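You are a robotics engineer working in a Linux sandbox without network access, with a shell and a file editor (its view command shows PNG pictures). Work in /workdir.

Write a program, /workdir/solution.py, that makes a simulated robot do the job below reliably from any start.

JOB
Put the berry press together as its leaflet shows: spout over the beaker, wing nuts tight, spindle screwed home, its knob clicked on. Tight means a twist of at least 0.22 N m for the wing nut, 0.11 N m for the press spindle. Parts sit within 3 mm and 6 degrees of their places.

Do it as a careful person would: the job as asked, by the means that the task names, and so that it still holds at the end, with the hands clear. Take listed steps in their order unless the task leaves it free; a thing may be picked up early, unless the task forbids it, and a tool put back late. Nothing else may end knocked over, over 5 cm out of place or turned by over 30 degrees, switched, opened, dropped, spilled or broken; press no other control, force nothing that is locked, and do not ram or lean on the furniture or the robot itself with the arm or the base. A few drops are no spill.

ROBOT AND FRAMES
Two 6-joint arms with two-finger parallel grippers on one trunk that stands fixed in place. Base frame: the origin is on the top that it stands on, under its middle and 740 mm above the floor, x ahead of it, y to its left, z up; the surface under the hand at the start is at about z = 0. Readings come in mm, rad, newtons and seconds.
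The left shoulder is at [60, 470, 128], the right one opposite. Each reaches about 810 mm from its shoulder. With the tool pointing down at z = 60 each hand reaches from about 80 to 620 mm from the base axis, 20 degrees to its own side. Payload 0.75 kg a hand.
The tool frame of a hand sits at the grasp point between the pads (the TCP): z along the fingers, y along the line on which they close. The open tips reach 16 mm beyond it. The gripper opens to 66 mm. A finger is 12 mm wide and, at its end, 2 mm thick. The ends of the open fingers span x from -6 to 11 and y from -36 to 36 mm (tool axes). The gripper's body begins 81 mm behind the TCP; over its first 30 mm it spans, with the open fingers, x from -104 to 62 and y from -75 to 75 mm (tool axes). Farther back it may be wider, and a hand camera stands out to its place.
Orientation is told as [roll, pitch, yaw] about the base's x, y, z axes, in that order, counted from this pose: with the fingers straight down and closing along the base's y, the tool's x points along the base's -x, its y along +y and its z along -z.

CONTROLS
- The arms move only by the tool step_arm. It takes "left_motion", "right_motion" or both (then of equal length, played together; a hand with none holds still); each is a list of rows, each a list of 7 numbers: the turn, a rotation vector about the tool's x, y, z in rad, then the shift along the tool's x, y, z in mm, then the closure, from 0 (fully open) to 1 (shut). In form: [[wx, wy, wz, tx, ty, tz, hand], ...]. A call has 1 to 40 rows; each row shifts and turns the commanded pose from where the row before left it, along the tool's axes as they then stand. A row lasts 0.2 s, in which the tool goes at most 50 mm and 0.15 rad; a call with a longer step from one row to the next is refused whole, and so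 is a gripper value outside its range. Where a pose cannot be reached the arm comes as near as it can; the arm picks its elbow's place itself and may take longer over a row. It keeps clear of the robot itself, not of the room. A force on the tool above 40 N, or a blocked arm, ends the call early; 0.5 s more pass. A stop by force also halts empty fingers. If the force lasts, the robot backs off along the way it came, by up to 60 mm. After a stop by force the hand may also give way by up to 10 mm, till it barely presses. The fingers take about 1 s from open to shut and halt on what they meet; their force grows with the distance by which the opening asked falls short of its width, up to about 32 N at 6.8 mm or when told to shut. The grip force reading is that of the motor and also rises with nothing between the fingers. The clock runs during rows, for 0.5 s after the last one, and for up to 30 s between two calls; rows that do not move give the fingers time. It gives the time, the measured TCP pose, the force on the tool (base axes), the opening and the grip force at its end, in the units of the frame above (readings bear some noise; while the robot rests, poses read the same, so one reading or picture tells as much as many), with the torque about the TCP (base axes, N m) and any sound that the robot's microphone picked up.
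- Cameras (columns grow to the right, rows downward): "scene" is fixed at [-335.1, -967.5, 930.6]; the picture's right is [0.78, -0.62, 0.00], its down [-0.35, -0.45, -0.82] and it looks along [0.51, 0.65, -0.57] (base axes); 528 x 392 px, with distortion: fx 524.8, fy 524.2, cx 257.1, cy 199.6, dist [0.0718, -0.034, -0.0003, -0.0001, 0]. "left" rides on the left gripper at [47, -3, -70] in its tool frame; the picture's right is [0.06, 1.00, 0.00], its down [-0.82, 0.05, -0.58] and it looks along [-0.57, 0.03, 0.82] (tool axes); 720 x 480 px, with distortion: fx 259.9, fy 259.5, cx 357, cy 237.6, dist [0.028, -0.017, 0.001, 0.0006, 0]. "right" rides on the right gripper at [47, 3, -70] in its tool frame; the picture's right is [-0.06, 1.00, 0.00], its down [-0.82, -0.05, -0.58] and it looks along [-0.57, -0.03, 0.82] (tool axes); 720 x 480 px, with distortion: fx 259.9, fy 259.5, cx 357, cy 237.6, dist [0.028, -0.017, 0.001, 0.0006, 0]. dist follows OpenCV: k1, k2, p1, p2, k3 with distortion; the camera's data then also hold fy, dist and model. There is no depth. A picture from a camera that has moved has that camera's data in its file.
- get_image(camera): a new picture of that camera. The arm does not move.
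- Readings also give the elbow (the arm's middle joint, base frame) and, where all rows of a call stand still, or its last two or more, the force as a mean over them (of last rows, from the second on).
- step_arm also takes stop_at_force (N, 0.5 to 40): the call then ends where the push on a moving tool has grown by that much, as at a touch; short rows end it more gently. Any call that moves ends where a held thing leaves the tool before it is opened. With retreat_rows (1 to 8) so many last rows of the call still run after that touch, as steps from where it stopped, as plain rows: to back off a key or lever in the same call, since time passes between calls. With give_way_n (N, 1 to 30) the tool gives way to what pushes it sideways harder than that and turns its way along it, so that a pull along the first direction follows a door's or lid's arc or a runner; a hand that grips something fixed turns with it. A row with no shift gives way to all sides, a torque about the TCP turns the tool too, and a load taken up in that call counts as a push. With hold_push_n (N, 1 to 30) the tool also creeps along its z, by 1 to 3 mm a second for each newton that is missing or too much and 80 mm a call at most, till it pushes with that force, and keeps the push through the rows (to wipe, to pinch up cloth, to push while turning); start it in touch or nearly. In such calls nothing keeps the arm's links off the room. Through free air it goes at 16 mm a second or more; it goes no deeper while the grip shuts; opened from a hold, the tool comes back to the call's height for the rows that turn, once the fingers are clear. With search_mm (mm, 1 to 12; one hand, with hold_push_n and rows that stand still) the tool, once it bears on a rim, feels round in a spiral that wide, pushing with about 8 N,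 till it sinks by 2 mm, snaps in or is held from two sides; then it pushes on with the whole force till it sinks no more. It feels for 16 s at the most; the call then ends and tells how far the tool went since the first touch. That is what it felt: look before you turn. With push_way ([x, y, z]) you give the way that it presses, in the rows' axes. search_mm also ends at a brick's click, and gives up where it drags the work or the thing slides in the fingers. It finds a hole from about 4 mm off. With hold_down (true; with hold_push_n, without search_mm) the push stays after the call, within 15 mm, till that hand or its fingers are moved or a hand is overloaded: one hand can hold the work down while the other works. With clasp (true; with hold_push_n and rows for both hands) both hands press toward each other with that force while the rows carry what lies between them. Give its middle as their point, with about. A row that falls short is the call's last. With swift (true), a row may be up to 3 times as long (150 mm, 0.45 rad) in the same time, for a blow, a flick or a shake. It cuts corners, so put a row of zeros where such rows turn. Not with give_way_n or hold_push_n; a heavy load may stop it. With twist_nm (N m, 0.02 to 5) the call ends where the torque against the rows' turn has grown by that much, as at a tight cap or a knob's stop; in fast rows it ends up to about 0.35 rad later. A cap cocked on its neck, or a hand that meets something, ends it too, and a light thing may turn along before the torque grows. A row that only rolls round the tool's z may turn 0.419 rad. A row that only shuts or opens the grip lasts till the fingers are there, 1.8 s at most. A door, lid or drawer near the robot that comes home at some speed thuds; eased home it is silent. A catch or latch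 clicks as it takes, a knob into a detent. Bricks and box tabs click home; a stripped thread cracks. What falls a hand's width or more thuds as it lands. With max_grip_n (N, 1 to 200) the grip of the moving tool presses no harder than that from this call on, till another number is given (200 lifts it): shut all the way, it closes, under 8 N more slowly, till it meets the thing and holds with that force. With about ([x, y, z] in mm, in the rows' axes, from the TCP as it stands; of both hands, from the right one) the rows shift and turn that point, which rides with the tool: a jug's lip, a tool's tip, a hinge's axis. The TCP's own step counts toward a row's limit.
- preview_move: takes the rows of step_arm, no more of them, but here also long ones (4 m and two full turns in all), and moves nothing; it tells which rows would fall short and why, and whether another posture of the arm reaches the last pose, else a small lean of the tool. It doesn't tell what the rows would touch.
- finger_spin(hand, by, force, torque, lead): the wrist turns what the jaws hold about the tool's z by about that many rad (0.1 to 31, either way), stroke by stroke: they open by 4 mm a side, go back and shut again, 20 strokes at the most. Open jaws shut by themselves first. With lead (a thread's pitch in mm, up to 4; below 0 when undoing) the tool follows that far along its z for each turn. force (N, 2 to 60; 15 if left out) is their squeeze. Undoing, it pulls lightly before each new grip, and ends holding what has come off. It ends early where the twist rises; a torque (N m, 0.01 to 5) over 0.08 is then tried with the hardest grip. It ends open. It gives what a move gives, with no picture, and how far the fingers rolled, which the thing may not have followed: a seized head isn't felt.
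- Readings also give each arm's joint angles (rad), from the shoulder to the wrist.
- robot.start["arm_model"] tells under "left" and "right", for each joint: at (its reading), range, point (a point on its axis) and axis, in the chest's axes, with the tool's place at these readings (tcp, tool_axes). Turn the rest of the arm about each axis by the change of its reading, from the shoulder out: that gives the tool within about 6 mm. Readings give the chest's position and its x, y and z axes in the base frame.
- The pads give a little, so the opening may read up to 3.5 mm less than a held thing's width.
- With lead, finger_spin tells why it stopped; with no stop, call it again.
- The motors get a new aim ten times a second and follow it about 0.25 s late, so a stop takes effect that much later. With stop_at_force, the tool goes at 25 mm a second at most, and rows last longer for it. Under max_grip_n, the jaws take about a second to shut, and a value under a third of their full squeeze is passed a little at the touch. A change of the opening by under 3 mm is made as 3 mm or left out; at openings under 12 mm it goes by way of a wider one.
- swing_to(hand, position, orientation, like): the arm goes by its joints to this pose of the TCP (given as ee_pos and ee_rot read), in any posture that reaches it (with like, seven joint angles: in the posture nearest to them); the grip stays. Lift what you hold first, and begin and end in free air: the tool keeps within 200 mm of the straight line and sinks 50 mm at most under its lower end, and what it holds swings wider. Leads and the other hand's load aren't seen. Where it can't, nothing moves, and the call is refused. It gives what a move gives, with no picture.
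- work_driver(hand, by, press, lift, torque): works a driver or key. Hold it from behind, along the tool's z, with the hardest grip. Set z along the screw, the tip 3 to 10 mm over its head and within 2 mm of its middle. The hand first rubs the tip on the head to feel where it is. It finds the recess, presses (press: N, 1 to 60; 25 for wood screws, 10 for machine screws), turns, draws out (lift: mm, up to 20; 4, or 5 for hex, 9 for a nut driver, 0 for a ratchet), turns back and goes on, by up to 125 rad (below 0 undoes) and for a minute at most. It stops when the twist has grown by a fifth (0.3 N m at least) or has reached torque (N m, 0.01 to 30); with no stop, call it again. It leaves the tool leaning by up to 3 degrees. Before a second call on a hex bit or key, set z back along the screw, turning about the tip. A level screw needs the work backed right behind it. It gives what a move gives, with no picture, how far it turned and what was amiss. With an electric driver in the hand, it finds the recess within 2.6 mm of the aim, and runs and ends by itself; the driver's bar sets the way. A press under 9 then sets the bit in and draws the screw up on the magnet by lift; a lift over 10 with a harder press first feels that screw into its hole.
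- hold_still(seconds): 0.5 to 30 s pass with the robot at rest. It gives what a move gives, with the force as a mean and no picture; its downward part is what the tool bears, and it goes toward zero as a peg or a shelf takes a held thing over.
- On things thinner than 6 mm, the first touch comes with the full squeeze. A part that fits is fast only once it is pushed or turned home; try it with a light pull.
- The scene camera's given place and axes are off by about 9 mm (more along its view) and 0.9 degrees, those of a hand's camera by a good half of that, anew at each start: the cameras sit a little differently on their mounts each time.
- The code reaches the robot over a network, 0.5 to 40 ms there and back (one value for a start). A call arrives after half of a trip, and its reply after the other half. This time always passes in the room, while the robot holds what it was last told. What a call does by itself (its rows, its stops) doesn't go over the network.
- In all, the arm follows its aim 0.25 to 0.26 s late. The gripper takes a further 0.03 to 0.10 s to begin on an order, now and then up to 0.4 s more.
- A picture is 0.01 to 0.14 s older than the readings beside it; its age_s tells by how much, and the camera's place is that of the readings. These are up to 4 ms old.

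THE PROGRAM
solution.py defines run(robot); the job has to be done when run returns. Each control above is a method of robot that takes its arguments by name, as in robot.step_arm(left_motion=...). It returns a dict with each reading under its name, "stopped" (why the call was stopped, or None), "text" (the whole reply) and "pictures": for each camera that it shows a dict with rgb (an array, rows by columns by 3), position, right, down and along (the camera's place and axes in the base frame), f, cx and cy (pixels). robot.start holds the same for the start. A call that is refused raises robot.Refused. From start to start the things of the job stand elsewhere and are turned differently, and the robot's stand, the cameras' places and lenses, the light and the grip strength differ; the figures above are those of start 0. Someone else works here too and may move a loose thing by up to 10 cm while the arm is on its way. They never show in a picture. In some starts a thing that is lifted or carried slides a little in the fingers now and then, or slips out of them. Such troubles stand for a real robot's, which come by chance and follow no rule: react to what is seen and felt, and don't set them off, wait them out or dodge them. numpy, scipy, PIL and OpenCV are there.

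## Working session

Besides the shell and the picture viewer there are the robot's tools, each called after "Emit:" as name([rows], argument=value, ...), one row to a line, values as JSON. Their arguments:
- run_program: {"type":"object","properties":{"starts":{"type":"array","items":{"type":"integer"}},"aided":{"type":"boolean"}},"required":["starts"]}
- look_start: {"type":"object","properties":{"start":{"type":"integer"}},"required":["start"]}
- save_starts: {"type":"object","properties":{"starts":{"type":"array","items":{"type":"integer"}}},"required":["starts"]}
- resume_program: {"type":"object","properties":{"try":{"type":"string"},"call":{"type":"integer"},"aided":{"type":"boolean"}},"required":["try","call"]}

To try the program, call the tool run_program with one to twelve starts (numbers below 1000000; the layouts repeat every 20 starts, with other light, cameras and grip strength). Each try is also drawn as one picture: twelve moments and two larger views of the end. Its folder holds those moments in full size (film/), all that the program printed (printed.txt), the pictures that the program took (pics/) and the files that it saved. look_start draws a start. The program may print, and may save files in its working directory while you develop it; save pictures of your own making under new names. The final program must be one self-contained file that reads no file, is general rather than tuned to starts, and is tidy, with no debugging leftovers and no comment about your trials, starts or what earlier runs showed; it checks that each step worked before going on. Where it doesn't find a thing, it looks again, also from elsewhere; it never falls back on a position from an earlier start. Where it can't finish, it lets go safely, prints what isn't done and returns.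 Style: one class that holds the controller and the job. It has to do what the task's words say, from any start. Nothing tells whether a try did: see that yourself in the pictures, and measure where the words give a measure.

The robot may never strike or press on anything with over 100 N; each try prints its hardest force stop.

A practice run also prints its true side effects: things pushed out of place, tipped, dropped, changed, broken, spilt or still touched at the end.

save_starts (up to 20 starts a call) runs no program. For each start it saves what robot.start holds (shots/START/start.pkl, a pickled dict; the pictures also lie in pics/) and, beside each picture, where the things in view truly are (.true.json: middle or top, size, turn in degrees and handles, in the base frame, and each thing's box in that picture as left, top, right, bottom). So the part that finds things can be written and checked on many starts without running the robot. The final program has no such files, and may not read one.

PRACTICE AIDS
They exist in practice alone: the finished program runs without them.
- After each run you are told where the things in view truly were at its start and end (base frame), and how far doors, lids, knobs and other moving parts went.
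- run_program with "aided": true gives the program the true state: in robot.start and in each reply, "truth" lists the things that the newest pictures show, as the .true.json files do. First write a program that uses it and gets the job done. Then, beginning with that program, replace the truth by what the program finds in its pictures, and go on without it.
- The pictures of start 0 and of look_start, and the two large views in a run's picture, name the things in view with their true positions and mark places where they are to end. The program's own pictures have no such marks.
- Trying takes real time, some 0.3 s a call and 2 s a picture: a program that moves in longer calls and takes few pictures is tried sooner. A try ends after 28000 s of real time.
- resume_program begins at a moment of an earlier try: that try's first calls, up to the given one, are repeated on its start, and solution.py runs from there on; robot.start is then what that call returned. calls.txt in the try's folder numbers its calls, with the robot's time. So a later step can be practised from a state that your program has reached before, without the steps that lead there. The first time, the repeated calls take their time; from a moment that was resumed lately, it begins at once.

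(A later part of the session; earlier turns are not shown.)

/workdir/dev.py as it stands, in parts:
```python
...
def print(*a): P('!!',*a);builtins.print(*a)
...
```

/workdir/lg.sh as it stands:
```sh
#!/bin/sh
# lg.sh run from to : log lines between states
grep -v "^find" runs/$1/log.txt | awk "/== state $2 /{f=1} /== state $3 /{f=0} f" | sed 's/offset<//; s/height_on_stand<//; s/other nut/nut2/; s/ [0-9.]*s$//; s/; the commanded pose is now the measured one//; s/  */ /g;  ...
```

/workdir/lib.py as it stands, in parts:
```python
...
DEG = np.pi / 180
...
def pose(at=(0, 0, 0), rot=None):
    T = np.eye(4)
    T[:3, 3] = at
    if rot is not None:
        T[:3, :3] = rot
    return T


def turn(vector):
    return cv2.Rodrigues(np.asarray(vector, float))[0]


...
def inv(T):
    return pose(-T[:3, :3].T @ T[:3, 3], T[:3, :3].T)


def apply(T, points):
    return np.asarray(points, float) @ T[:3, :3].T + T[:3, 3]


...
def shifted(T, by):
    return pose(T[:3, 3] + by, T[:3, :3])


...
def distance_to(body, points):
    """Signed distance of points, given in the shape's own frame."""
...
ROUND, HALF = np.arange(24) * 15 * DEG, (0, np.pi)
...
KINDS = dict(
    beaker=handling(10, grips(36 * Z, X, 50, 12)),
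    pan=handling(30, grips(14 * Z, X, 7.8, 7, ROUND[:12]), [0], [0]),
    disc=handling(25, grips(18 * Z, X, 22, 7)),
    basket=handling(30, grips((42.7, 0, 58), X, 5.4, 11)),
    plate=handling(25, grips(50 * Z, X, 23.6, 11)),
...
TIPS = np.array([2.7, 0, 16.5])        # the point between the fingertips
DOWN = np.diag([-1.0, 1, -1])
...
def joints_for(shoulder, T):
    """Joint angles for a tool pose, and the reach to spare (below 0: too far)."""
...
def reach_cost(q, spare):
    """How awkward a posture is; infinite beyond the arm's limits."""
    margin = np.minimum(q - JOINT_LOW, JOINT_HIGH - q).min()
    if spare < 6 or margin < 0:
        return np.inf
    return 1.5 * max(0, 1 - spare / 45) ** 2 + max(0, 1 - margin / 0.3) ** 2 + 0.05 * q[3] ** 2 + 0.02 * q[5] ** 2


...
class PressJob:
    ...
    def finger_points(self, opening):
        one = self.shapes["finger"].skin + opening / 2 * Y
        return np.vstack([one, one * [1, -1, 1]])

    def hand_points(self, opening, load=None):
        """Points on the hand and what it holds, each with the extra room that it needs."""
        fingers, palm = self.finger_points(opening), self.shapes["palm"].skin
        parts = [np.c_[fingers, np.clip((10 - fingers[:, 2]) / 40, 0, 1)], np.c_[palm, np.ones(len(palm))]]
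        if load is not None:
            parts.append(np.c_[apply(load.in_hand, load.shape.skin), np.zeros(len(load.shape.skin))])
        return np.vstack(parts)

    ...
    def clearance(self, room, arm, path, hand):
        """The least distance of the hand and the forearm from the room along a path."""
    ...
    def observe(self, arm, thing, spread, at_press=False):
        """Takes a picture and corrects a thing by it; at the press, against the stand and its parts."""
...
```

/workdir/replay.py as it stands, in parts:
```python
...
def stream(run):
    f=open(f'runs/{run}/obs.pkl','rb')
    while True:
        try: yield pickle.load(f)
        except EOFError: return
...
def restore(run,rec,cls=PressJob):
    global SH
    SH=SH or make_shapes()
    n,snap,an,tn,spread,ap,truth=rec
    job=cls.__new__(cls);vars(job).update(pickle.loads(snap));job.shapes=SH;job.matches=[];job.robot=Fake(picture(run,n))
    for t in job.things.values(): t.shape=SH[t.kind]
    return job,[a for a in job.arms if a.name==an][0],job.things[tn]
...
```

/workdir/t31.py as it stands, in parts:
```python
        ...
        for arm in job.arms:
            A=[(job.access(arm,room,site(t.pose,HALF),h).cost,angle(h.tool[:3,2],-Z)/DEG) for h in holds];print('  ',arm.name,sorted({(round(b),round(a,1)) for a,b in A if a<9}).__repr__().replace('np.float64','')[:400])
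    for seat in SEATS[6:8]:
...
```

View /workdir/v/a.png

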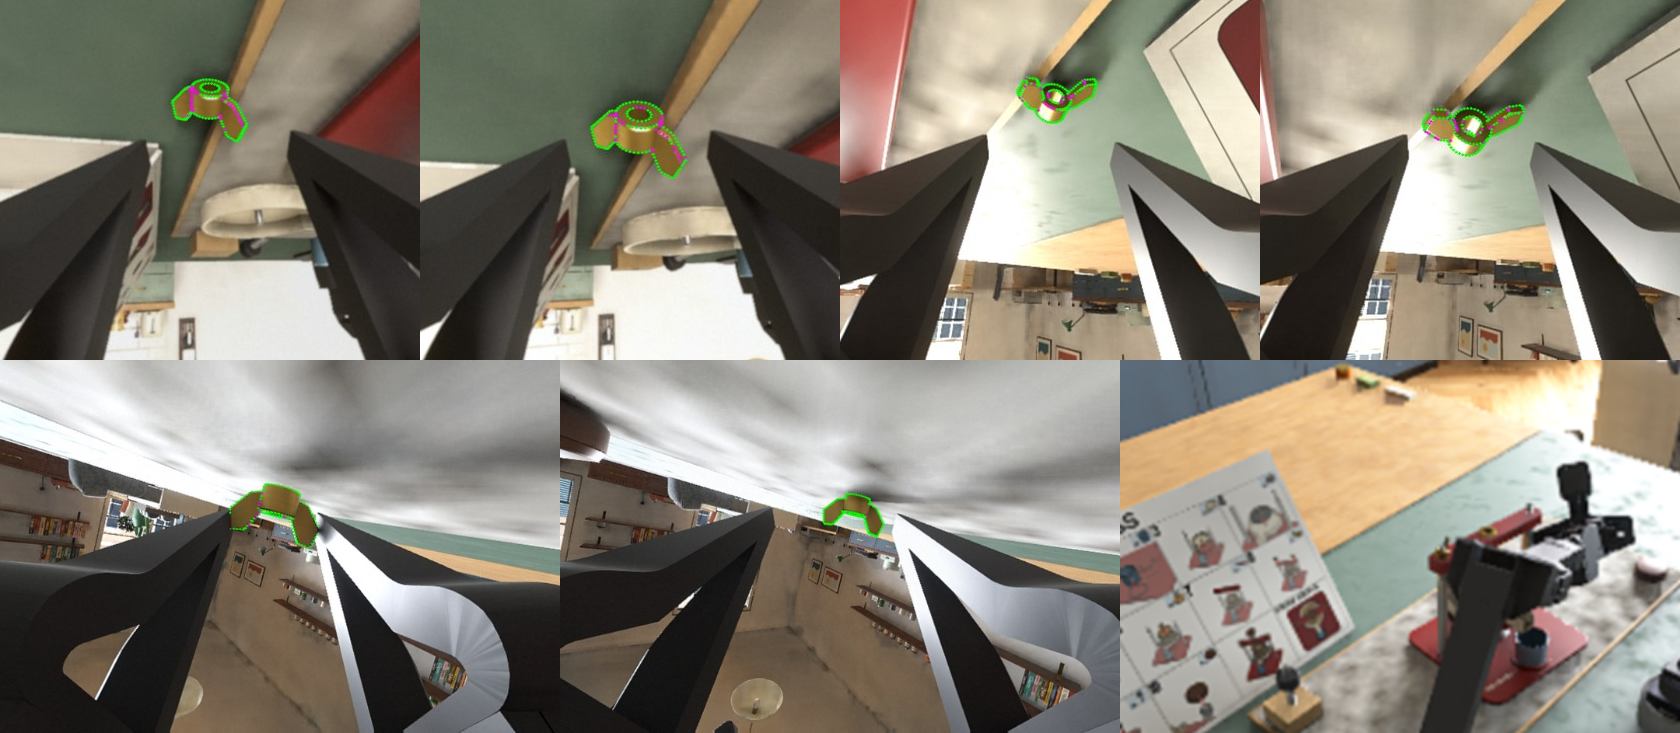

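```bash
cd /workdir && cat > t42.py <<'E'
from replay import *
run='025_start20'
for rec in stream(run):
  if rec[0] not in (66,83): continue
  job,arm,th=restore(run,rec);job.observe(arm,th,rec[4],rec[5]);print(th.pose.round(2).tolist())
  room=job.room([th]);out=[]
  for way in KINDS['nut'].grips:
    across=th.pose[:3,:3]@way.across
    for yaw,lean,side in product(ROUND,range(-60,61,10),(-20,-10,0,10,20)):
        rot=turn(yaw*Z)@turn(side*DEG*X)@turn(lean*DEG*Y)@DOWN
        skew=np.arccos(abs(rot[:,1]@across))/DEG
        if skew>40: continue
        T=pose(apply(th.pose,way.at)+4*rot[:,2],rot)@pose(-TIPS)
        for arm in job.arms:
            st=[joints_for(arm.shoulder,S) for S in (T,shifted(T,40*Z),shifted(T,-45*T[:3,2]))]
            c=np.mean([reach_cost(*x) for x in st])
            if c>9: continue
            for op in (28,38,48,58):
                if distance_to(th.shape,apply(inv(th.pose)@T,job.finger_points(op))).min()>3: break
            cl=job.clearance(room,arm,[x[0] for x in st],job.hand_points(op))
            if cl>1: out.append((round(skew),way.width,arm.name,round(yaw/DEG),lean,side,op,round(cl),round(c,1)))
  for w in (11,40,16.4): print(w,sorted(o for o in out if o[1]==w)[:7])
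E
python3 t42.py | sed 's/np.float64//g'; grep -n "spindle" runs/025_start20/log.txt | head; sh lg.sh 025_start25 8 9 150 | grep -v " roll" | head -40
```

```text
[[-0.8, 0.59, -0.12, 507.96], [-0.29, -0.21, 0.93, -30.82], [0.52, 0.78, 0.34, 9.03], [0.0, 0.0, 0.0, 1.0]]
11 [(7, 11, 'right', 0, 0, 20, 28, 4, (0.9)), (7, 11, 'right', 15, -10, 20, 38, 2, (0.1)), (7, 11, 'right', 180, 0, -20, 38, 3, (0.7)), (21, 11, 'right', 30, -10, 20, 48, 7, (0.7)), (35, 11, 'right', 45, -30, 20, 58, 1, (0.0)), (35, 11, 'right', 45, -20, 20, 58, 6, (0.1)), (35, 11, 'right', 150, -20, -20, 28, 4, (1.3))]
40 [(21, 40, 'right', 90, -60, 20, 48, 7, (0.2)), (21, 40, 'right', 90, -50, 20, 48, 9, (0.3)), (21, 40, 'right', 270, 40, -20, 48, 8, (1.4)), (22, 40, 'right', 105, -60, 10, 48, 11, (1.0)), (22, 40, 'right', 105, -50, 10, 48, 11, (1.7)), (23, 40, 'left', 120, 30, 10, 48, 1, (0.2)), (23, 40, 'left', 300, -40, -10, 48, 1, (0.0))]
16.4 []
[[-0.92, 0.26, -0.3, 511.12], [-0.28, 0.11, 0.95, -18.07], [0.28, 0.96, -0.03, 10.27], [0.0, 0.0, 0.0, 1.0]]
11 [(15, 11, 'right', 30, -20, -10, 38, 2, (0.9)), (18, 11, 'left', 15, -20, -20, 38, 2, (0.1)), (18, 11, 'left', 15, -10, -20, 28, 2, (0.6)), (19, 11, 'left', 0, -20, -10, 48, 7, (1.0)), (25, 11, 'left', 0, -20, -20, 48, 2, (0.1)), (33, 11, 'left', 345, -20, -10, 58, 10, (0.6)), (35, 11, 'right', 45, -20, 20, 48, 7, (0.3))]
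40 [(16, 40, 'left', 105, 20, 0, 48, 2, (1.1)), (16, 40, 'right', 90, -60, 20, 48, 3, (0.3)), (16, 40, 'right', 90, -50, 20, 48, 5, (0.6)), (16, 40, 'right', 105, -60, 0, 48, 2, (0.5)), (16, 40, 'right', 105, -50, 0, 48, 2, (0.5)), (16, 40, 'right', 105, -40, 0, 48, 3, (0.9)), (16, 40, 'right', 285, 40, 0, 48, 1, (0.9))]
16.4 []
14:find spindle 0.48 30s (array([348.8, 248.8,  24. ]), 79)
171:!! Stopped, as the nut could not be fitted. Not done: nut, spindle, knob
== state 8 spindle call 395 real 1620
!! The spindle needs another try: no grip takes the spindle to its seat
plan right cost 2.28 w 29 pick lean 1 place lean 10 halfway True
409 t1024 r take spindle sc 0.01/160 w45.6 at [559.4 -371.4 36.4] tilt 88.9 err [203.4 -749.4 15.4] tilt 80
!! The spindle needs another try: the spindle is not where it was
plan right cost 2.30 w 29 pick lean 37 place lean 60 halfway False
423 t1089 r take spindle sc 0.03/124 w45.1 at [388.9 -227.9 18.6] tilt 97.1 err [32.9 -605.9 -2.4] tilt 80
!! The spindle needs another try: the spindle is not where it was
plan left cost 1.55 w 29 pick lean 24 place lean 60 halfway False
477 t1271 l take spindle sc 0.33/167 w44.6 at [355.6 379.1 20.6] tilt 80.2 err [-0.4 1.1 -0.4] tilt 80
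479 t1274 l take spindle sc 0.42/180 w44.6 at [356. 379.3 21.2] tilt 82.0 err [-0. 1.3 0.2] tilt 80
483 t1279 l track spindle sc 0.29/179 w28.6 at [354.3 378.8 60.4] tilt 82.0 err [-0.7 1.8 0.4] tilt 80 slid 1.1mm 8.1deg
485 t1287 l track spindle sc 0.53/180 w28.6 off [-1.5 -2.5 39.6] tilt 2.1 yaw -178 | st 0.30/19 err [-3. -2.7 3.4] tilt 2 slid 1.6mm 2.7deg
487 t1289 l track spindle sc 0.49/188 w28.6 off [1.9 1.7 20.6] tilt 0.5 yaw -177 | st 0.31/18 err [-2. -1.5 2.3] tilt 0 slid 1.3mm 4.2deg
489 t1291 l track spindle sc 0.49/180 w28.6 off [0.6 1.3 20.2] tilt 0.4 yaw -177 | st 0.29/18 err [-1.3 -1.4 1.9] tilt 1 slid 1.3mm 3.4deg
491 t1293 l track spindle sc 0.49/185 w28.6 off [-0.6 -1.4 22.1] tilt 0.5 yaw -177 | st 0.32/17 err [-1.5 -1.2 1.9] tilt 1 slid 1.3mm 3.7deg
493 t1294 l track spindle sc 0.48/180 w28.6 off [-0.2 -1.7 21.1] tilt 0.6 yaw -178 | st 0.31/17 err [-1.7 -1.4 1.8] tilt 1 slid 1.4mm 3.1deg
495 t1296 l track spindle sc 0.49/178 w28.6 off [0.5 0.4 23.2] tilt 0.1 yaw -178 | st 0.32/18 err [-1.8 -1.7 1.9] tilt 1 slid 1.4mm 3.1deg
497 t1298 l track spindle sc 0.46/173 w28.6 off [-0.5 -1.6 9.8] tilt 1.8 yaw -179 | st 0.32/17 err [-1.1 -1.6 1.5] tilt 2 slid 2.2mm 0.9deg
499 t1300 l track spindle sc 0.49/160 w28.4 off [-2.1 -3.6 -0.6] tilt 0.6 yaw -179 | st 0.36/20 err [-1.6 -3.2 1.9] tilt 0 slid 4.0mm 0.7deg
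502 t1304 l sits spindle sc 0.58/145 w39.4 off [-1.7 -3. 0.2] tilt 0.6 yaw -179 | st 0.34/38 err [-0.5 -2.9 2.8] tilt 0
503 t1304 l sits spindle sc 0.56/145 w39.4 off [-1.7 -3.6 0.3] tilt 0.1 yaw -178 | st 0.37/38 err [-0.4 -3. 2.9] tilt 0
506 t1314 l screw_spindle spindle sc 0.42/149 w44.3 off [-0.5 -1.2 0.1] tilt 0.3 yaw -178 | st 0.40/252 err [0.1 -1. 2.8] tilt 0
515 t1341 l screw_spindle spindle sc 0.47/164 w44.6 off [-0. -0.3 -4.1] tilt 0.5 yaw -178 | st 0.42/277 err [0.1 -0. 1.6] tilt 0
524 t1368 l screw_spindle spindle sc 0.42/161 w43.7 off [0.1 -0.2 -7.4] tilt 0.5 yaw -178 | st 0.41/272 err [0.3 0. 1.3] tilt 0
533 t1394 l screw_spindle spindle sc 0.45/160 w44.6 off [-0.3 -0.2 -10.6] tilt 0.4 yaw -178 | st 0.43/282 err [0.1 0.1 1.2] tilt 0
 # 540 ['stopped in row 8 (left hand): the torque grew by the amount asked']
543 t1418 l screw_spindle spindle sc 0.44/159 w43.5 off [0.2 -0. -13.2] tilt 0.4 yaw -178 | st 0.42/223 err [-0.6 0.2 0.4] tilt 0
554 t1432 l screw_spindle spindle sc 0.38/164 w44.3 off [0.1 -0.1 -12.9] tilt 0.3 yaw -178 | st 0.46/142 err [-0.6 0.2 1.5] tilt 0
```

```bash
cd /workdir && ls && wc -l src/*.py && cat mklib.sh mkdev.sh lg.sh ed1.py
```

```text
__pycache__
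base0.py
boot.pkl
boot.py
cal
cams4.pkl
cams46.pkl
dev.py
dev0.py
devh.py
e1.py
e2.py
e3.py
ed0.py
ed1.py
exp1.py
exp10.py
exp11.py
exp12.py
exp2.py
exp3.py
exp4.py
exp5.py
exp6.py
exp7.py
exp8.py
exp9.py
fitgeo.py
fric.py
fric2.py
fric3.py
geo.pkl
kin0.py
lay.py
lg.sh
lib.py
lib_find.py
meas.py
mkdev.sh
mklib.sh
mont.py
pics
refit.py
replay.py
runs
servo.pkl
sfm.pkl
sfm.py
shapes_fit.py
sheet.py
shots
solution.py
src
src_022
src_024
start0
t1.py
t10.py
t11.py
t12.py
t13.py
t14.py
t15.py
t16.py
t17.py
t18.py
t19.py
t2.py
t20.py
t21.py
t22.py
t23.py
t24.py
t25.py
t26.py
t27.py
t28.py
t29.py
t3.py
t30.py
t31.py
t32.py
t33.py
t34.py
t35.py
t36.py
t37.py
t38.py
t39.py
t4.py
t40.py
t41.py
t42.py
t43.py
t44.py
t5.py
t6.py
t7.py
t8.py
t9.py
truth.py
v
   87 src/a_geom.py
  166 src/b_solids.py
  155 src/c_shapes.py
   77 src/d_arm.py
  209 src/e_vision.py
  157 src/f_control.py
  248 src/g_plan.py
  127 src/h_see.py
  208 src/i_find.py
  375 src/j_job.py
 1809 total
cat src/[a-z]_*.py > lib.py
#!/bin/sh
# usage: mkdev.sh [run first last]
sh /workdir/mklib.sh; cd /workdir; cat lib.py dev.py > solution.py
if [ -n "$1" ]; then echo "RESUME=('$1',$2,$3)" >> solution.py; else echo "RESUME=None" >> solution.py; fi
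python3 -m py_compile solution.py
#!/bin/sh
# lg.sh run from to : log lines between states
grep -v "^find" runs/$1/log.txt | awk "/== state $2 /{f=1} /== state $3 /{f=0} f" | sed 's/offset<//; s/height_on_stand<//; s/other nut/nut2/; s/ [0-9.]*s$//; s/; the commanded pose is now the measured one//; s/  */ /g; s/\[ /[/g' | cut -c1-${4:-170}
def sub(file,*pairs):
    p='/workdir/src/'+file.removesuffix('.py')+'.py';s=open(p).read()
    for a,b in zip(pairs[::2],pairs[1::2]):
        assert s.count(a)==1,(file,s.count(a),a[:70]);s=s.replace(a,b)
    open(p,'w').write(s)
def method(file,name,text):
    """Replaces a whole method (or removes it with text='')."""
    import re
    p='/workdir/src/'+file.removesuffix('.py')+'.py';s=open(p).read()
    m=re.search(r'^    def %s\(.*?(?=^    def |^    # ---|^\S|\Z)'%name,s,re.S|re.M);assert m,name
    tail=m.group(0)[len(m.group(0).rstrip('\n')):]
    s=s[:m.start()]+(text.strip('\n')+tail if text else '')+s[m.end():];open(p,'w').write(s)
```

```bash
cd /workdir && cat src/a_geom.py src/b_solids.py src/c_shapes.py
```

```text
"""Puts the berry press together as its leaflet shows.

The hand cameras survey the table and calibrate the arms. Each part is found by fitting its
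known shape to the edges in the pictures, is picked up, measured in the hand, set in its place
and checked. Lengths are in mm, angles in rad, poses are 4 x 4 matrices in the base frame.
"""
from itertools import combinations, product
from types import SimpleNamespace as Record

import cv2
import numpy as np
from scipy import ndimage
from scipy.optimize import least_squares
from scipy.spatial import ConvexHull
from scipy.spatial.transform import Rotation

DEG = np.pi / 180
X, Y, Z = np.eye(3)
HANDS = ("left", "right")


# ---------------------------------------------------------------- poses

def pose(at=(0, 0, 0), rot=None):
    T = np.eye(4)
    T[:3, 3] = at
    if rot is not None:
        T[:3, :3] = rot
    return T


def turn(vector):
    return cv2.Rodrigues(np.asarray(vector, float))[0]


def turn_vector(rot):
    return Rotation.from_matrix(rot[:3, :3]).as_rotvec()


def inv(T):
    return pose(-T[:3, :3].T @ T[:3, 3], T[:3, :3].T)


def apply(T, points):
    return np.asarray(points, float) @ T[:3, :3].T + T[:3, 3]


def unit(v):
    return v / (np.linalg.norm(v, axis=-1, keepdims=True) + 1e-12)


def shifted(T, by):
    return pose(T[:3, 3] + by, T[:3, :3])


def turned(T, vector, about):
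    rot = turn(vector)
    return pose(about + rot @ (T[:3, 3] - about), rot @ T[:3, :3])


def spun(T, yaws):
    """A pose turned about its own z axis by each of some angles."""
    return [T @ pose(rot=turn(yaw * Z)) for yaw in yaws]


def gap(A, B):
    """Distance and angle between two poses."""
    cos = (np.trace(A[:3, :3].T @ B[:3, :3]) - 1) / 2
    return np.linalg.norm(A[:3, 3] - B[:3, 3]), np.arccos(np.clip(cos, -1, 1))


def angle(a, b):
    return np.arccos(np.clip(unit(a) @ unit(b), -1, 1))


def upright(a, b):
    """The smallest turn that takes direction a to direction b."""
    return unit(np.cross(a, b) + 1e-9 * X) * angle(a, b)


def between(A, B, s):
    return pose(A[:3, 3] + s * (B[:3, 3] - A[:3, 3]), A[:3, :3] @ turn(s * turn_vector(inv(A) @ B)))


def wrap(a, period=2 * np.pi):
    return (a + period / 2) % period - period / 2


# ---------------------------------------------------------------- solids
# A solid has a signed distance function and edge samples. A sample is a row of: point, tangent,
# the normals of the two faces that meet there, its length, and whether it is a crease. Creases
# show wherever one of their faces does; other samples only where they form the outline.

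def edge_samples(a, b, n1, n2, crease, step):
    a, b = np.asarray(a, float), np.asarray(b, float)
    length = np.linalg.norm(b - a)
    count = int(length / step + 0.77) or 1
    along = (np.arange(count)[:, None] + 0.5) / count
    return np.c_[a + along * (b - a), np.tile(np.r_[unit(b - a), n1, n2, length / count, crease], (count, 1))]


def polygon_distance(corners, u, v):
    nearest, inside = np.full(u.shape, np.inf), np.zeros(u.shape, bool)
    for (ax, ay), (bx, by) in zip(corners, np.roll(corners, -1, 0)):
        if not ax == bx == 0:
            s = np.clip(((u - ax) * (bx - ax) + (v - ay) * (by - ay)) / ((bx - ax) ** 2 + (by - ay) ** 2), 0, 1)
            nearest = np.minimum(nearest, np.hypot(u - ax - s * (bx - ax), v - ay - s * (by - ay)))
        if ay != by:
            inside ^= ((ay > v) != (by > v)) & (u < ax + (v - ay) * (bx - ax) / (by - ay))
    return np.where(inside, -nearest, nearest)


def outward(corners):
    sides = unit(np.roll(corners, -1, 0) - corners)
    return np.c_[sides[:, 1], -sides[:, 0]]


def placed(samples, distance, T):
    moved = samples.copy()
    moved[:, :3] = apply(T, samples[:, :3])
    moved[:, 3:12] = (samples[:, 3:12].reshape(-1, 3) @ T[:3, :3].T).reshape(-1, 9)
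    return Record(samples=moved, distance=distance and (lambda p: distance(apply(inv(T), p))))


def ring_samples(r, z, n1, n2, crease, step):
    count = max(16, int(2 * np.pi * r / step + 0.27))
    a = (np.arange(count) + 0.5) * 2 * np.pi / count
    out = np.c_[np.cos(a), np.sin(a), 0 * a]
    return np.c_[r * out + z * Z, np.cross(Z, out), n1[0] * out + n1[1] * Z, n2[0] * out + n2[1] * Z,
                 np.full(count, 2 * np.pi * r / count), np.full(count, crease)]


def lathe(profile, T=pose(), step=2.5):
    """A body of revolution; the (radius, height) profile runs anticlockwise."""
    profile = np.array(profile, float)
    normals, samples = outward(profile), []
    for i, (r, z) in enumerate(profile):
        (r2, z2), (nr, nz) = profile[(i + 1) % len(profile)], normals[i]
        if r > 0:
            samples.append(ring_samples(r, z, normals[i - 1], normals[i], normals[i - 1] @ normals[i] < 0.85, step))
        if nr > 0.3:
            count = 24 if r < 15 else 48
            half = np.pi / count
            sides = [[nr * np.cos(half), s * nr * np.sin(half), nz] for s in (-1, 1)]
            limb = edge_samples([r, 0, z], [r2, 0, z2], *sides, False, step)
            samples += [placed(limb, None, pose(rot=turn(2 * half * k * Z))).samples for k in range(count)]
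    return placed(np.vstack(samples),
                  lambda p: polygon_distance(profile, np.hypot(p[:, 0], p[:, 1]), p[:, 2]), T)


def prism(outline, low, high, T=pose(), step=2.5):
    """An anticlockwise outline drawn out along z."""
    outline = np.array(outline, float)
    normals, samples = np.c_[outward(outline), np.zeros(len(outline))], []
    for i, (a, b) in enumerate(zip(outline, np.roll(outline, -1, 0))):
        samples += [edge_samples([*a, low], [*b, low], normals[i], -Z, True, step),
                    edge_samples([*a, high], [*b, high], normals[i], Z, True, step),
                    edge_samples([*a, low], [*a, high], normals[i - 1], normals[i],
                                 normals[i - 1] @ normals[i] < 0.75, step)]

    def distance(p):
        d = np.c_[polygon_distance(outline, p[:, 0], p[:, 1]), np.maximum(low - p[:, 2], p[:, 2] - high)]
        return np.linalg.norm(np.maximum(d, 0), axis=1) + np.minimum(d.max(1), 0)

    return placed(np.vstack(samples), distance, T)


def hull(corners):
    """A convex body that hides things and can be hit, but whose edges are not looked for."""
    planes = ConvexHull(corners).equations
    return Record(samples=np.zeros((0, 14)), corners=np.array(corners, float),
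                  distance=lambda p: (p @ planes[:, :3].T + planes[:, 3]).max(1))


def ring(r, z, T=pose(), face=(0, 1), step=2.5):
    """A circle drawn on a surface."""
    return placed(ring_samples(r, z, face, face, True, step), None, T)


def stroke(a, b, face=Z, T=pose(), step=2.5):
    """A line drawn on a surface."""
    return placed(edge_samples(a, b, face, face, True, step), None, T)


def box(x0, x1, y0, y1, z0, z1):
    return hull(list(product((x0, x1), (y0, y1), (z0, z1))))


def rounded(x0, x1, y0, y1, r):
    centres = [(x1 - r, y1 - r), (x0 + r, y1 - r), (x0 + r, y0 + r), (x1 - r, y0 + r)]
    return [(x + r * np.cos(a), y + r * np.sin(a))
            for k, (x, y) in enumerate(centres) for a in (k + np.linspace(0, 1, 6)) * np.pi / 2]


def shape(*solids, cut=None, cell=1.0):
    """Joins solids into one shape, with a distance grid and a cloud of surface points."""
    def distance(p):
        d = np.min([s.distance(p) for s in solids if s.distance], 0)
        return np.maximum(d, -cut.distance(p)) if cut else d

    samples = np.vstack([s.samples for s in solids])
    samples = samples[abs(distance(samples[:, :3])) < 0.45]
    extent = np.vstack([samples[:, :3]] + [s.corners for s in solids if hasattr(s, "corners")])
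    low, high = extent.min(0), extent.max(0)
    origin = low - 6 * cell
    size = np.ceil((high - low) / cell).astype(int) + 13
    nodes = origin + cell * np.indices(size).reshape(3, -1).T
    grid = np.concatenate([distance(part) for part in np.array_split(nodes, len(nodes) // 20000 + 1)])
    near = abs(grid) < 0.6 * cell
    grid = grid.reshape(size).astype(np.float32)
    normals = unit(np.stack([g.ravel()[near] for g in np.gradient(grid)], 1))
    skin = nodes[near] - grid.ravel()[near, None] * normals
    spacing = np.clip(np.linalg.norm(high - low) / 20, 2.5, 8)
    keep = np.unique(np.floor(skin / spacing).astype(int), axis=0, return_index=True)[1]
    return Record(samples=samples, grid=grid, origin=origin, cell=cell, skin=skin[keep], normals=normals[keep],
                  low=low, high=high, middle=(low + high) / 2,
                  radius=np.linalg.norm(extent - (low + high) / 2, axis=1).max())


def distance_to(body, points):
    """Signed distance of points, given in the shape's own frame."""
    at = (points - body.origin) / body.cell
    inside = np.clip(at, 0, np.array(body.grid.shape) - 1)
    d = ndimage.map_coordinates(body.grid, inside.T, order=1)
    beyond = body.cell * np.linalg.norm(at - inside, axis=1)
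    return np.where(beyond > 0, np.hypot(beyond + 5 * body.cell, np.sqrt(np.maximum(d * d - 25 * body.cell ** 2, 0))), d)


def resting(body, rot, spot):
    """The pose in which a shape, turned as given, lies on a level spot."""
    return pose(spot - rot @ body.middle * [1, 1, 0] - (body.skin @ rot[2]).min() * Z, rot)


def hidden(points, eye, things):
    """Which points have one of the (shape, pose) things between them and the eye."""
    blocked = np.zeros(len(points), bool)
    reach, way = np.linalg.norm(eye - points, axis=1), unit(eye - points)
    for body, T in things:
        to_middle = apply(T, body.middle) - points
        along = (to_middle * way).sum(1)
        half = np.sqrt(np.maximum(body.radius ** 2 - (to_middle ** 2).sum(1) + along ** 2, 0))
        s, end = np.maximum(along - half, 1.2), np.minimum(along + half, reach)
        start, heading = apply(inv(T), points), way @ T[:3, :3]
        active = np.flatnonzero((s < end) & ~blocked)
        for _ in range(60):
            if not len(active):
                break
            d = distance_to(body, start[active] + s[active, None] * heading[active])
            blocked[active[d < -0.35]] = True
            s[active] += np.maximum(d, 1.0) + 0.35
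            active = active[(d >= -0.35) & (s[active] < end[active])]
    return blocked



# ---------------------------------------------------------------- the things and the hand
# A part's frame has its origin under its axis, z up. The stand's origin lies under the axis of
# the press, its posts stand along x and the beaker's ring lies toward -y.

STANDING = turn(np.pi / 2 * X)
POST, RING, SHOULDER, STUD_TOP = 85.0, -96.0, 165.0, 199.0


def stand_shape():
    post = [(0, 11), (7.5, 11), (7.5, SHOULDER), (3.9, SHOULDER), (3.9, STUD_TOP - 2), (1.9, STUD_TOP), (0, STUD_TOP)]
    lug = [(59.7, 62.2), (66.8, 62.2), (66.8, 74), (63.1, 74), (59.7, 68.6)]
    return shape(prism(rounded(-104.2, 104.2, -130, 69.6, 20), 0, 11, step=4),
                 lathe([(23.3, 11), (28, 11), (28, 18), (23.3, 18)], pose(RING * Y)),
                 lathe([(0, 11), (32.7, 11), (21.8, 19), (21.8, 57.2), (67, 57.2), (67, 62.2), (0, 62.2)], step=4),
                 *[lathe(post, pose(x * X), 4) for x in (-POST, POST)],
                 *[prism(lug, -4.7, 4.7, pose(rot=turn((90 + a) * DEG * Z) @ STANDING))
                   for a in (0, 60, -60, 120, -120, 159, -159)], cell=2)


def board_shape():
    corners = np.array([(1, 1), (-1, 1), (-1, -1), (1, -1)])
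    inlay = np.c_[corners * (144.6, 344.6), np.full(4, 9)]
    return shape(prism(corners * (150, 350), 0, 9, step=8),
                 *[stroke(a, b, step=8) for a, b in zip(inlay, np.roll(inlay, 1, 0))], cell=4)


def leaflet_shape():
    face = [(-96.5, -210, 0), (-96.5, 210, 0), (56, 210, 265), (56, -210, 265)]
    return shape(hull(face + [(96.5, -210, 0), (96.5, 210, 0)]),
                 *[stroke(a, b, (-0.87, 0, 0.5), step=8) for a, b in zip(face, np.roll(face, 1, 0))], cell=8)


def pan_shape():
    spout = [(-12.2, 0), (12.2, 0), (12.2, 21), (9.9, 21), (9.9, 4), (-9.9, 4), (-9.9, 21), (-12.2, 21)]
    return shape(lathe([(0, 0), (58, 0), (58, 21), (55, 21), (55, 4), (0, 4)]),
                 lathe([(0, 4), (3.9, 4), (3.9, 18.5), (1.9, 20.5), (0, 20.5)]),
                 prism(spout, 54, 88, pose(rot=STANDING)), cut=box(-9.8, 9.8, -70, -40, 4.1, 30))


def nut_shape():
    wing = [(7, 2.2), (13, 4.2), (20.2, 12.9), (18, 21.7), (12.3, 20.8), (7.1, 11.8)]
    return shape(lathe([(4.3, 0), (8.25, 0), (8.25, 11), (4.3, 11)], step=1.5),
                 *[prism(wing, -1.7, 1.7, pose(rot=turn(a * Z) @ STANDING), 1.5) for a in (0, np.pi)], cell=0.5)


def make_shapes():
    return dict(
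        board=board_shape(), leaflet=leaflet_shape(), stand=stand_shape(), pan=pan_shape(), nut=nut_shape(),
        block=shape(prism([(27.4, 27.4), (-27.4, 27.4), (-27.4, -27.4), (27.4, -27.4)], 0, 30), ring(6.6, 30),
                    cut=lathe([(0, 4), (6.6, 4), (6.6, 40), (0, 40)])),
        beaker=shape(lathe([(0, 0), (22, 0), (25, 41.4), (22, 41.4), (19.1, 4), (0, 4)])),
        disc=shape(lathe([(4.4, 0), (37.5, 0), (37.5, 7.3), (11, 7.3), (11, 24), (4.4, 24)]),
                   *[ring(r, 7.3) for r in (16, 19, 23, 26, 30, 33)]),
        basket=shape(lathe([(40, 0), (45.4, 0), (45.4, 70), (40, 70)]),
                     *[ring(45.5, z, face=(1, 0)) for z in (7.4, 18, 51.8, 62.2)]),
        plate=shape(lathe([(0, 0), (37.3, 0), (37.3, 10.5), (11.8, 10.5), (11.8, 60), (9, 60), (9, 62), (0, 62)])),
        bar=shape(prism(rounded(-103, 103, -14.9, 14.9, 10.5), 0, 18),
                  lathe([(0, 18), (12.9, 18), (12.9, 22), (0, 22)]), ring(6.6, 22),
                  *[ring(5.1, 18, pose(x * X)) for x in (-POST, POST)]),
        spindle=shape(lathe([(0, 0), (3.7, 0), (4.7, 1), (4.7, 19), (5.7, 21.3), (5.7, 58.5), (14.7, 58.5),
                             (14.7, 75.3), (5, 75.3), (5, 88.2), (3.6, 90), (0, 90)], step=2), cell=0.7),
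        knob=shape(lathe([(0, 0), (24.7, 0), (28.2, 4.5), (28.2, 15), (26.2, 20), (0, 23)])),
        finger=shape(hull([(x, y, z) for z, xs, thick in ((16.5, (-2, 8), 2.5), (-35, (-16, 19), 21),
                                                          (-58, (-24, 22), 30), (-76, (-24, 22), 30))
                           for x in xs for y in (0, thick)]), box(0, 25, 4, 34, -66, -46), cell=2),
        palm=shape(box(-42, 18, -76, 76, -108, -75), box(-104, 62, -24, 24, -125, -81),
                   box(-40, 40, -40, 40, -200, -100), cell=5),
        robot=shape(box(-50, 50, -50, 50, 0, 700),
                    *[box(-140, front, y - half, y + half, 0, top) for y in (-470, 470)
                      for front, half, top in ((170, 80, 90), (135, 102, 70), (110, 60, 180))], cell=12))


def grips(at, across, width, depth, yaws=(0,), cost=0.0, loose=0.0, down=-Z):
    """Ways to hold a part: the pads close along a direction on a point, their tips a depth beyond it.
    A loose grip is good for carrying, and costs that much more for seating the part."""
    return [Record(at=turn(a * Z) @ at, across=turn(a * Z) @ across, down=down, width=width, depth=depth,
                   cost=cost, loose=loose) for a in yaws]


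ROUND, HALF = np.arange(24) * 15 * DEG, (0, np.pi)


def handling(force, ways, pick_yaws=ROUND, yaws=ROUND, rests=(0,)):
    """A part's grip force and grips, the turns about its axis that leave it alike and that its seat allows,
    and the tilts in degrees at which it lies still."""
    return Record(force=force, grips=ways, pick_yaws=pick_yaws, yaws=yaws, rests=rests)


KINDS = dict(
    beaker=handling(10, grips(36 * Z, X, 50, 12)),
    pan=handling(30, grips(14 * Z, X, 7.8, 7, ROUND[:12]), [0], [0]),
    disc=handling(25, grips(18 * Z, X, 22, 7)),
    basket=handling(30, grips((42.7, 0, 58), X, 5.4, 11)),
    plate=handling(25, grips(50 * Z, X, 23.6, 11)),
    bar=handling(30, grips(11.5 * Z, Y, 29.6, 8), HALF, HALF),
    nut=handling(25, grips(6 * Z, Y, 16.4, 4) + grips(14 * Z, X, 40, 5, loose=4)
                 + grips(5.5 * Z, Z, 11, -1, cost=0.5, loose=np.inf, down=Y), HALF, rests=(0, 90)),
    spindle=handling(30, grips(66.8 * Z, X, 29, 8) + grips(47 * Z, X, 11.2, 5, cost=0.6), rests=(80,)),
    knob=handling(30, grips(11.5 * Z, X, 56, 8)))


def lying(turns, tips=(0,), circle=360):
    """Orientations: tipped about the own x axis by some degrees, then turned in steps about the vertical."""
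    return [turn(a * circle / turns * DEG * Z) @ turn(tip * DEG * X) for tip in tips for a in range(turns)]


def looks(colour, turns, tilts=(12, 22)):
    """A colour as logarithms of red over green and green over blue, likely orientations, and tilts on the board's edge."""
    return Record(colour=colour, turns=turns, tilts=tilts)


FACING_US = [turn(a * DEG * Z) for a in range(-24, 25, 3)]
LOOKS = dict(
    board=looks(None, FACING_US, ()), leaflet=looks(None, FACING_US, ()), stand=looks((0.8, 0.09), lying(60), ()),
    bar=looks((0.8, 0.09), lying(40, circle=180), ()), basket=looks((0.22, 0.34), lying(1)),
    beaker=looks((-0.21, -0.1), lying(1)), block=looks((0.17, 0.35), lying(8, circle=90)),
    disc=looks((0.02, 0.06), lying(1)), pan=looks((0.06, 0.17), lying(36), (9,)), plate=looks((0.14, 0.26), lying(1)),
    knob=looks((0.28, 0.22), lying(1)),
    nut=looks((0.19, 0.58), lying(24, (70, 90, 115, 135)) + lying(12, (0, 180), 180), (25,)),
    spindle=looks((0.01, 0.04), lying(40, (72, 81, 90, 99)), ()))
BOARD_HUE = (0.05, 0.11)
BOARD_TOP, BASE_TOP = 9.0, 20.0
GOOD_FIT, FAIR_FIT, POOR_FIT = 0.42, 0.34, 0.22         # shares of a thing's edges that are found

MARGIN, ROUTE_MARGIN = 3.0, 14.0       # least clearance at the work and on the way
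SUNK = 5.5                             # how much lower the table is taken to be in planning
PICK_PLAY, PLACE_PLAY = 8.0, 5.0       # gap between each open finger and the part
PICK_LIFT, BACK_OFF = 40.0, 45.0
REGRIP_COST, ROUGH_COST = 1.2, 12.0    # on the scale of the tool's squared lean
SLIDE = (2.5 * DEG, 7 * DEG, 5 * DEG, 3, 1.2, 3)        # how a held part may turn and shift, in tool axes
POSTURE_DOUBT, READING_DOUBT = 0.3 * DEG, 0.08 * DEG    # joint errors in a new posture and after a look

# Postures of the right arm from which its camera sees the table; the left arm mirrors them.
SURVEY = DEG * np.array([(6, -20, 3, 9, 114, 8), (8, -5, -15, 6, 104, -1), (0, -57, 30, 37, 89, -47),
                         (43, -4, -10, 19, 102, 44), (37, 8, -27, 9, 96, 36), (52, 9, -29, 7, 95, -31),
                         (39, 14, -37, 1, 115, -101), (38, -9, -4, -2, 101, -42), (52, 1, -24, -14, 115, 91)])


def seat(kind, on, at, contact, lift, play=1.0, within=4.0):
    """A part's place on another, the height above it of the first contact and of the approach, the aim's
    play, and how far aside the part may then seem to sit; that is less where the seat does not centre it."""
    return Record(kind=kind, on=on, at=np.array(at, float), contact=contact, lift=lift, play=play, within=within)


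SEATS = [seat("beaker", "stand", (0, RING, 11), 7, 22, 0.7), seat("pan", "stand", (0, 0, 62.2), 12, 27),
         seat("disc", "pan", (0, 0, 4), 17, 32, within=2.4), seat("basket", "stand", (0, 0, 66.2), 8, 38, within=2.4),
         seat("plate", "stand", (0, 0, 90), 46, 61, within=2.4), seat("bar", "stand", (0, 0, SHOULDER), 34, 49),
         seat("nut", "stand", (-POST, 0, 190), 9, 24), seat("nut", "stand", (POST, 0, 190), 9, 24),
         seat("spindle", "bar", (0, 0, 3), 19, 34), seat("knob", "spindle", (0, 0, 76), 14, 29, 0.7)]
NUT_HOME, SPINDLE_HOME = 183.0, 155.5  # heights on the stand
WINGS, COLLAR, KNOB_TOP = 13.0, 66.8, 23.0     # heights on the nut, the spindle and the knob
NUT_TWIST, SPINDLE_TWIST = 0.42, 0.24  # N m to be read at the wrist, whose own friction takes up to 0.12
ATTEMPTS = 7
```

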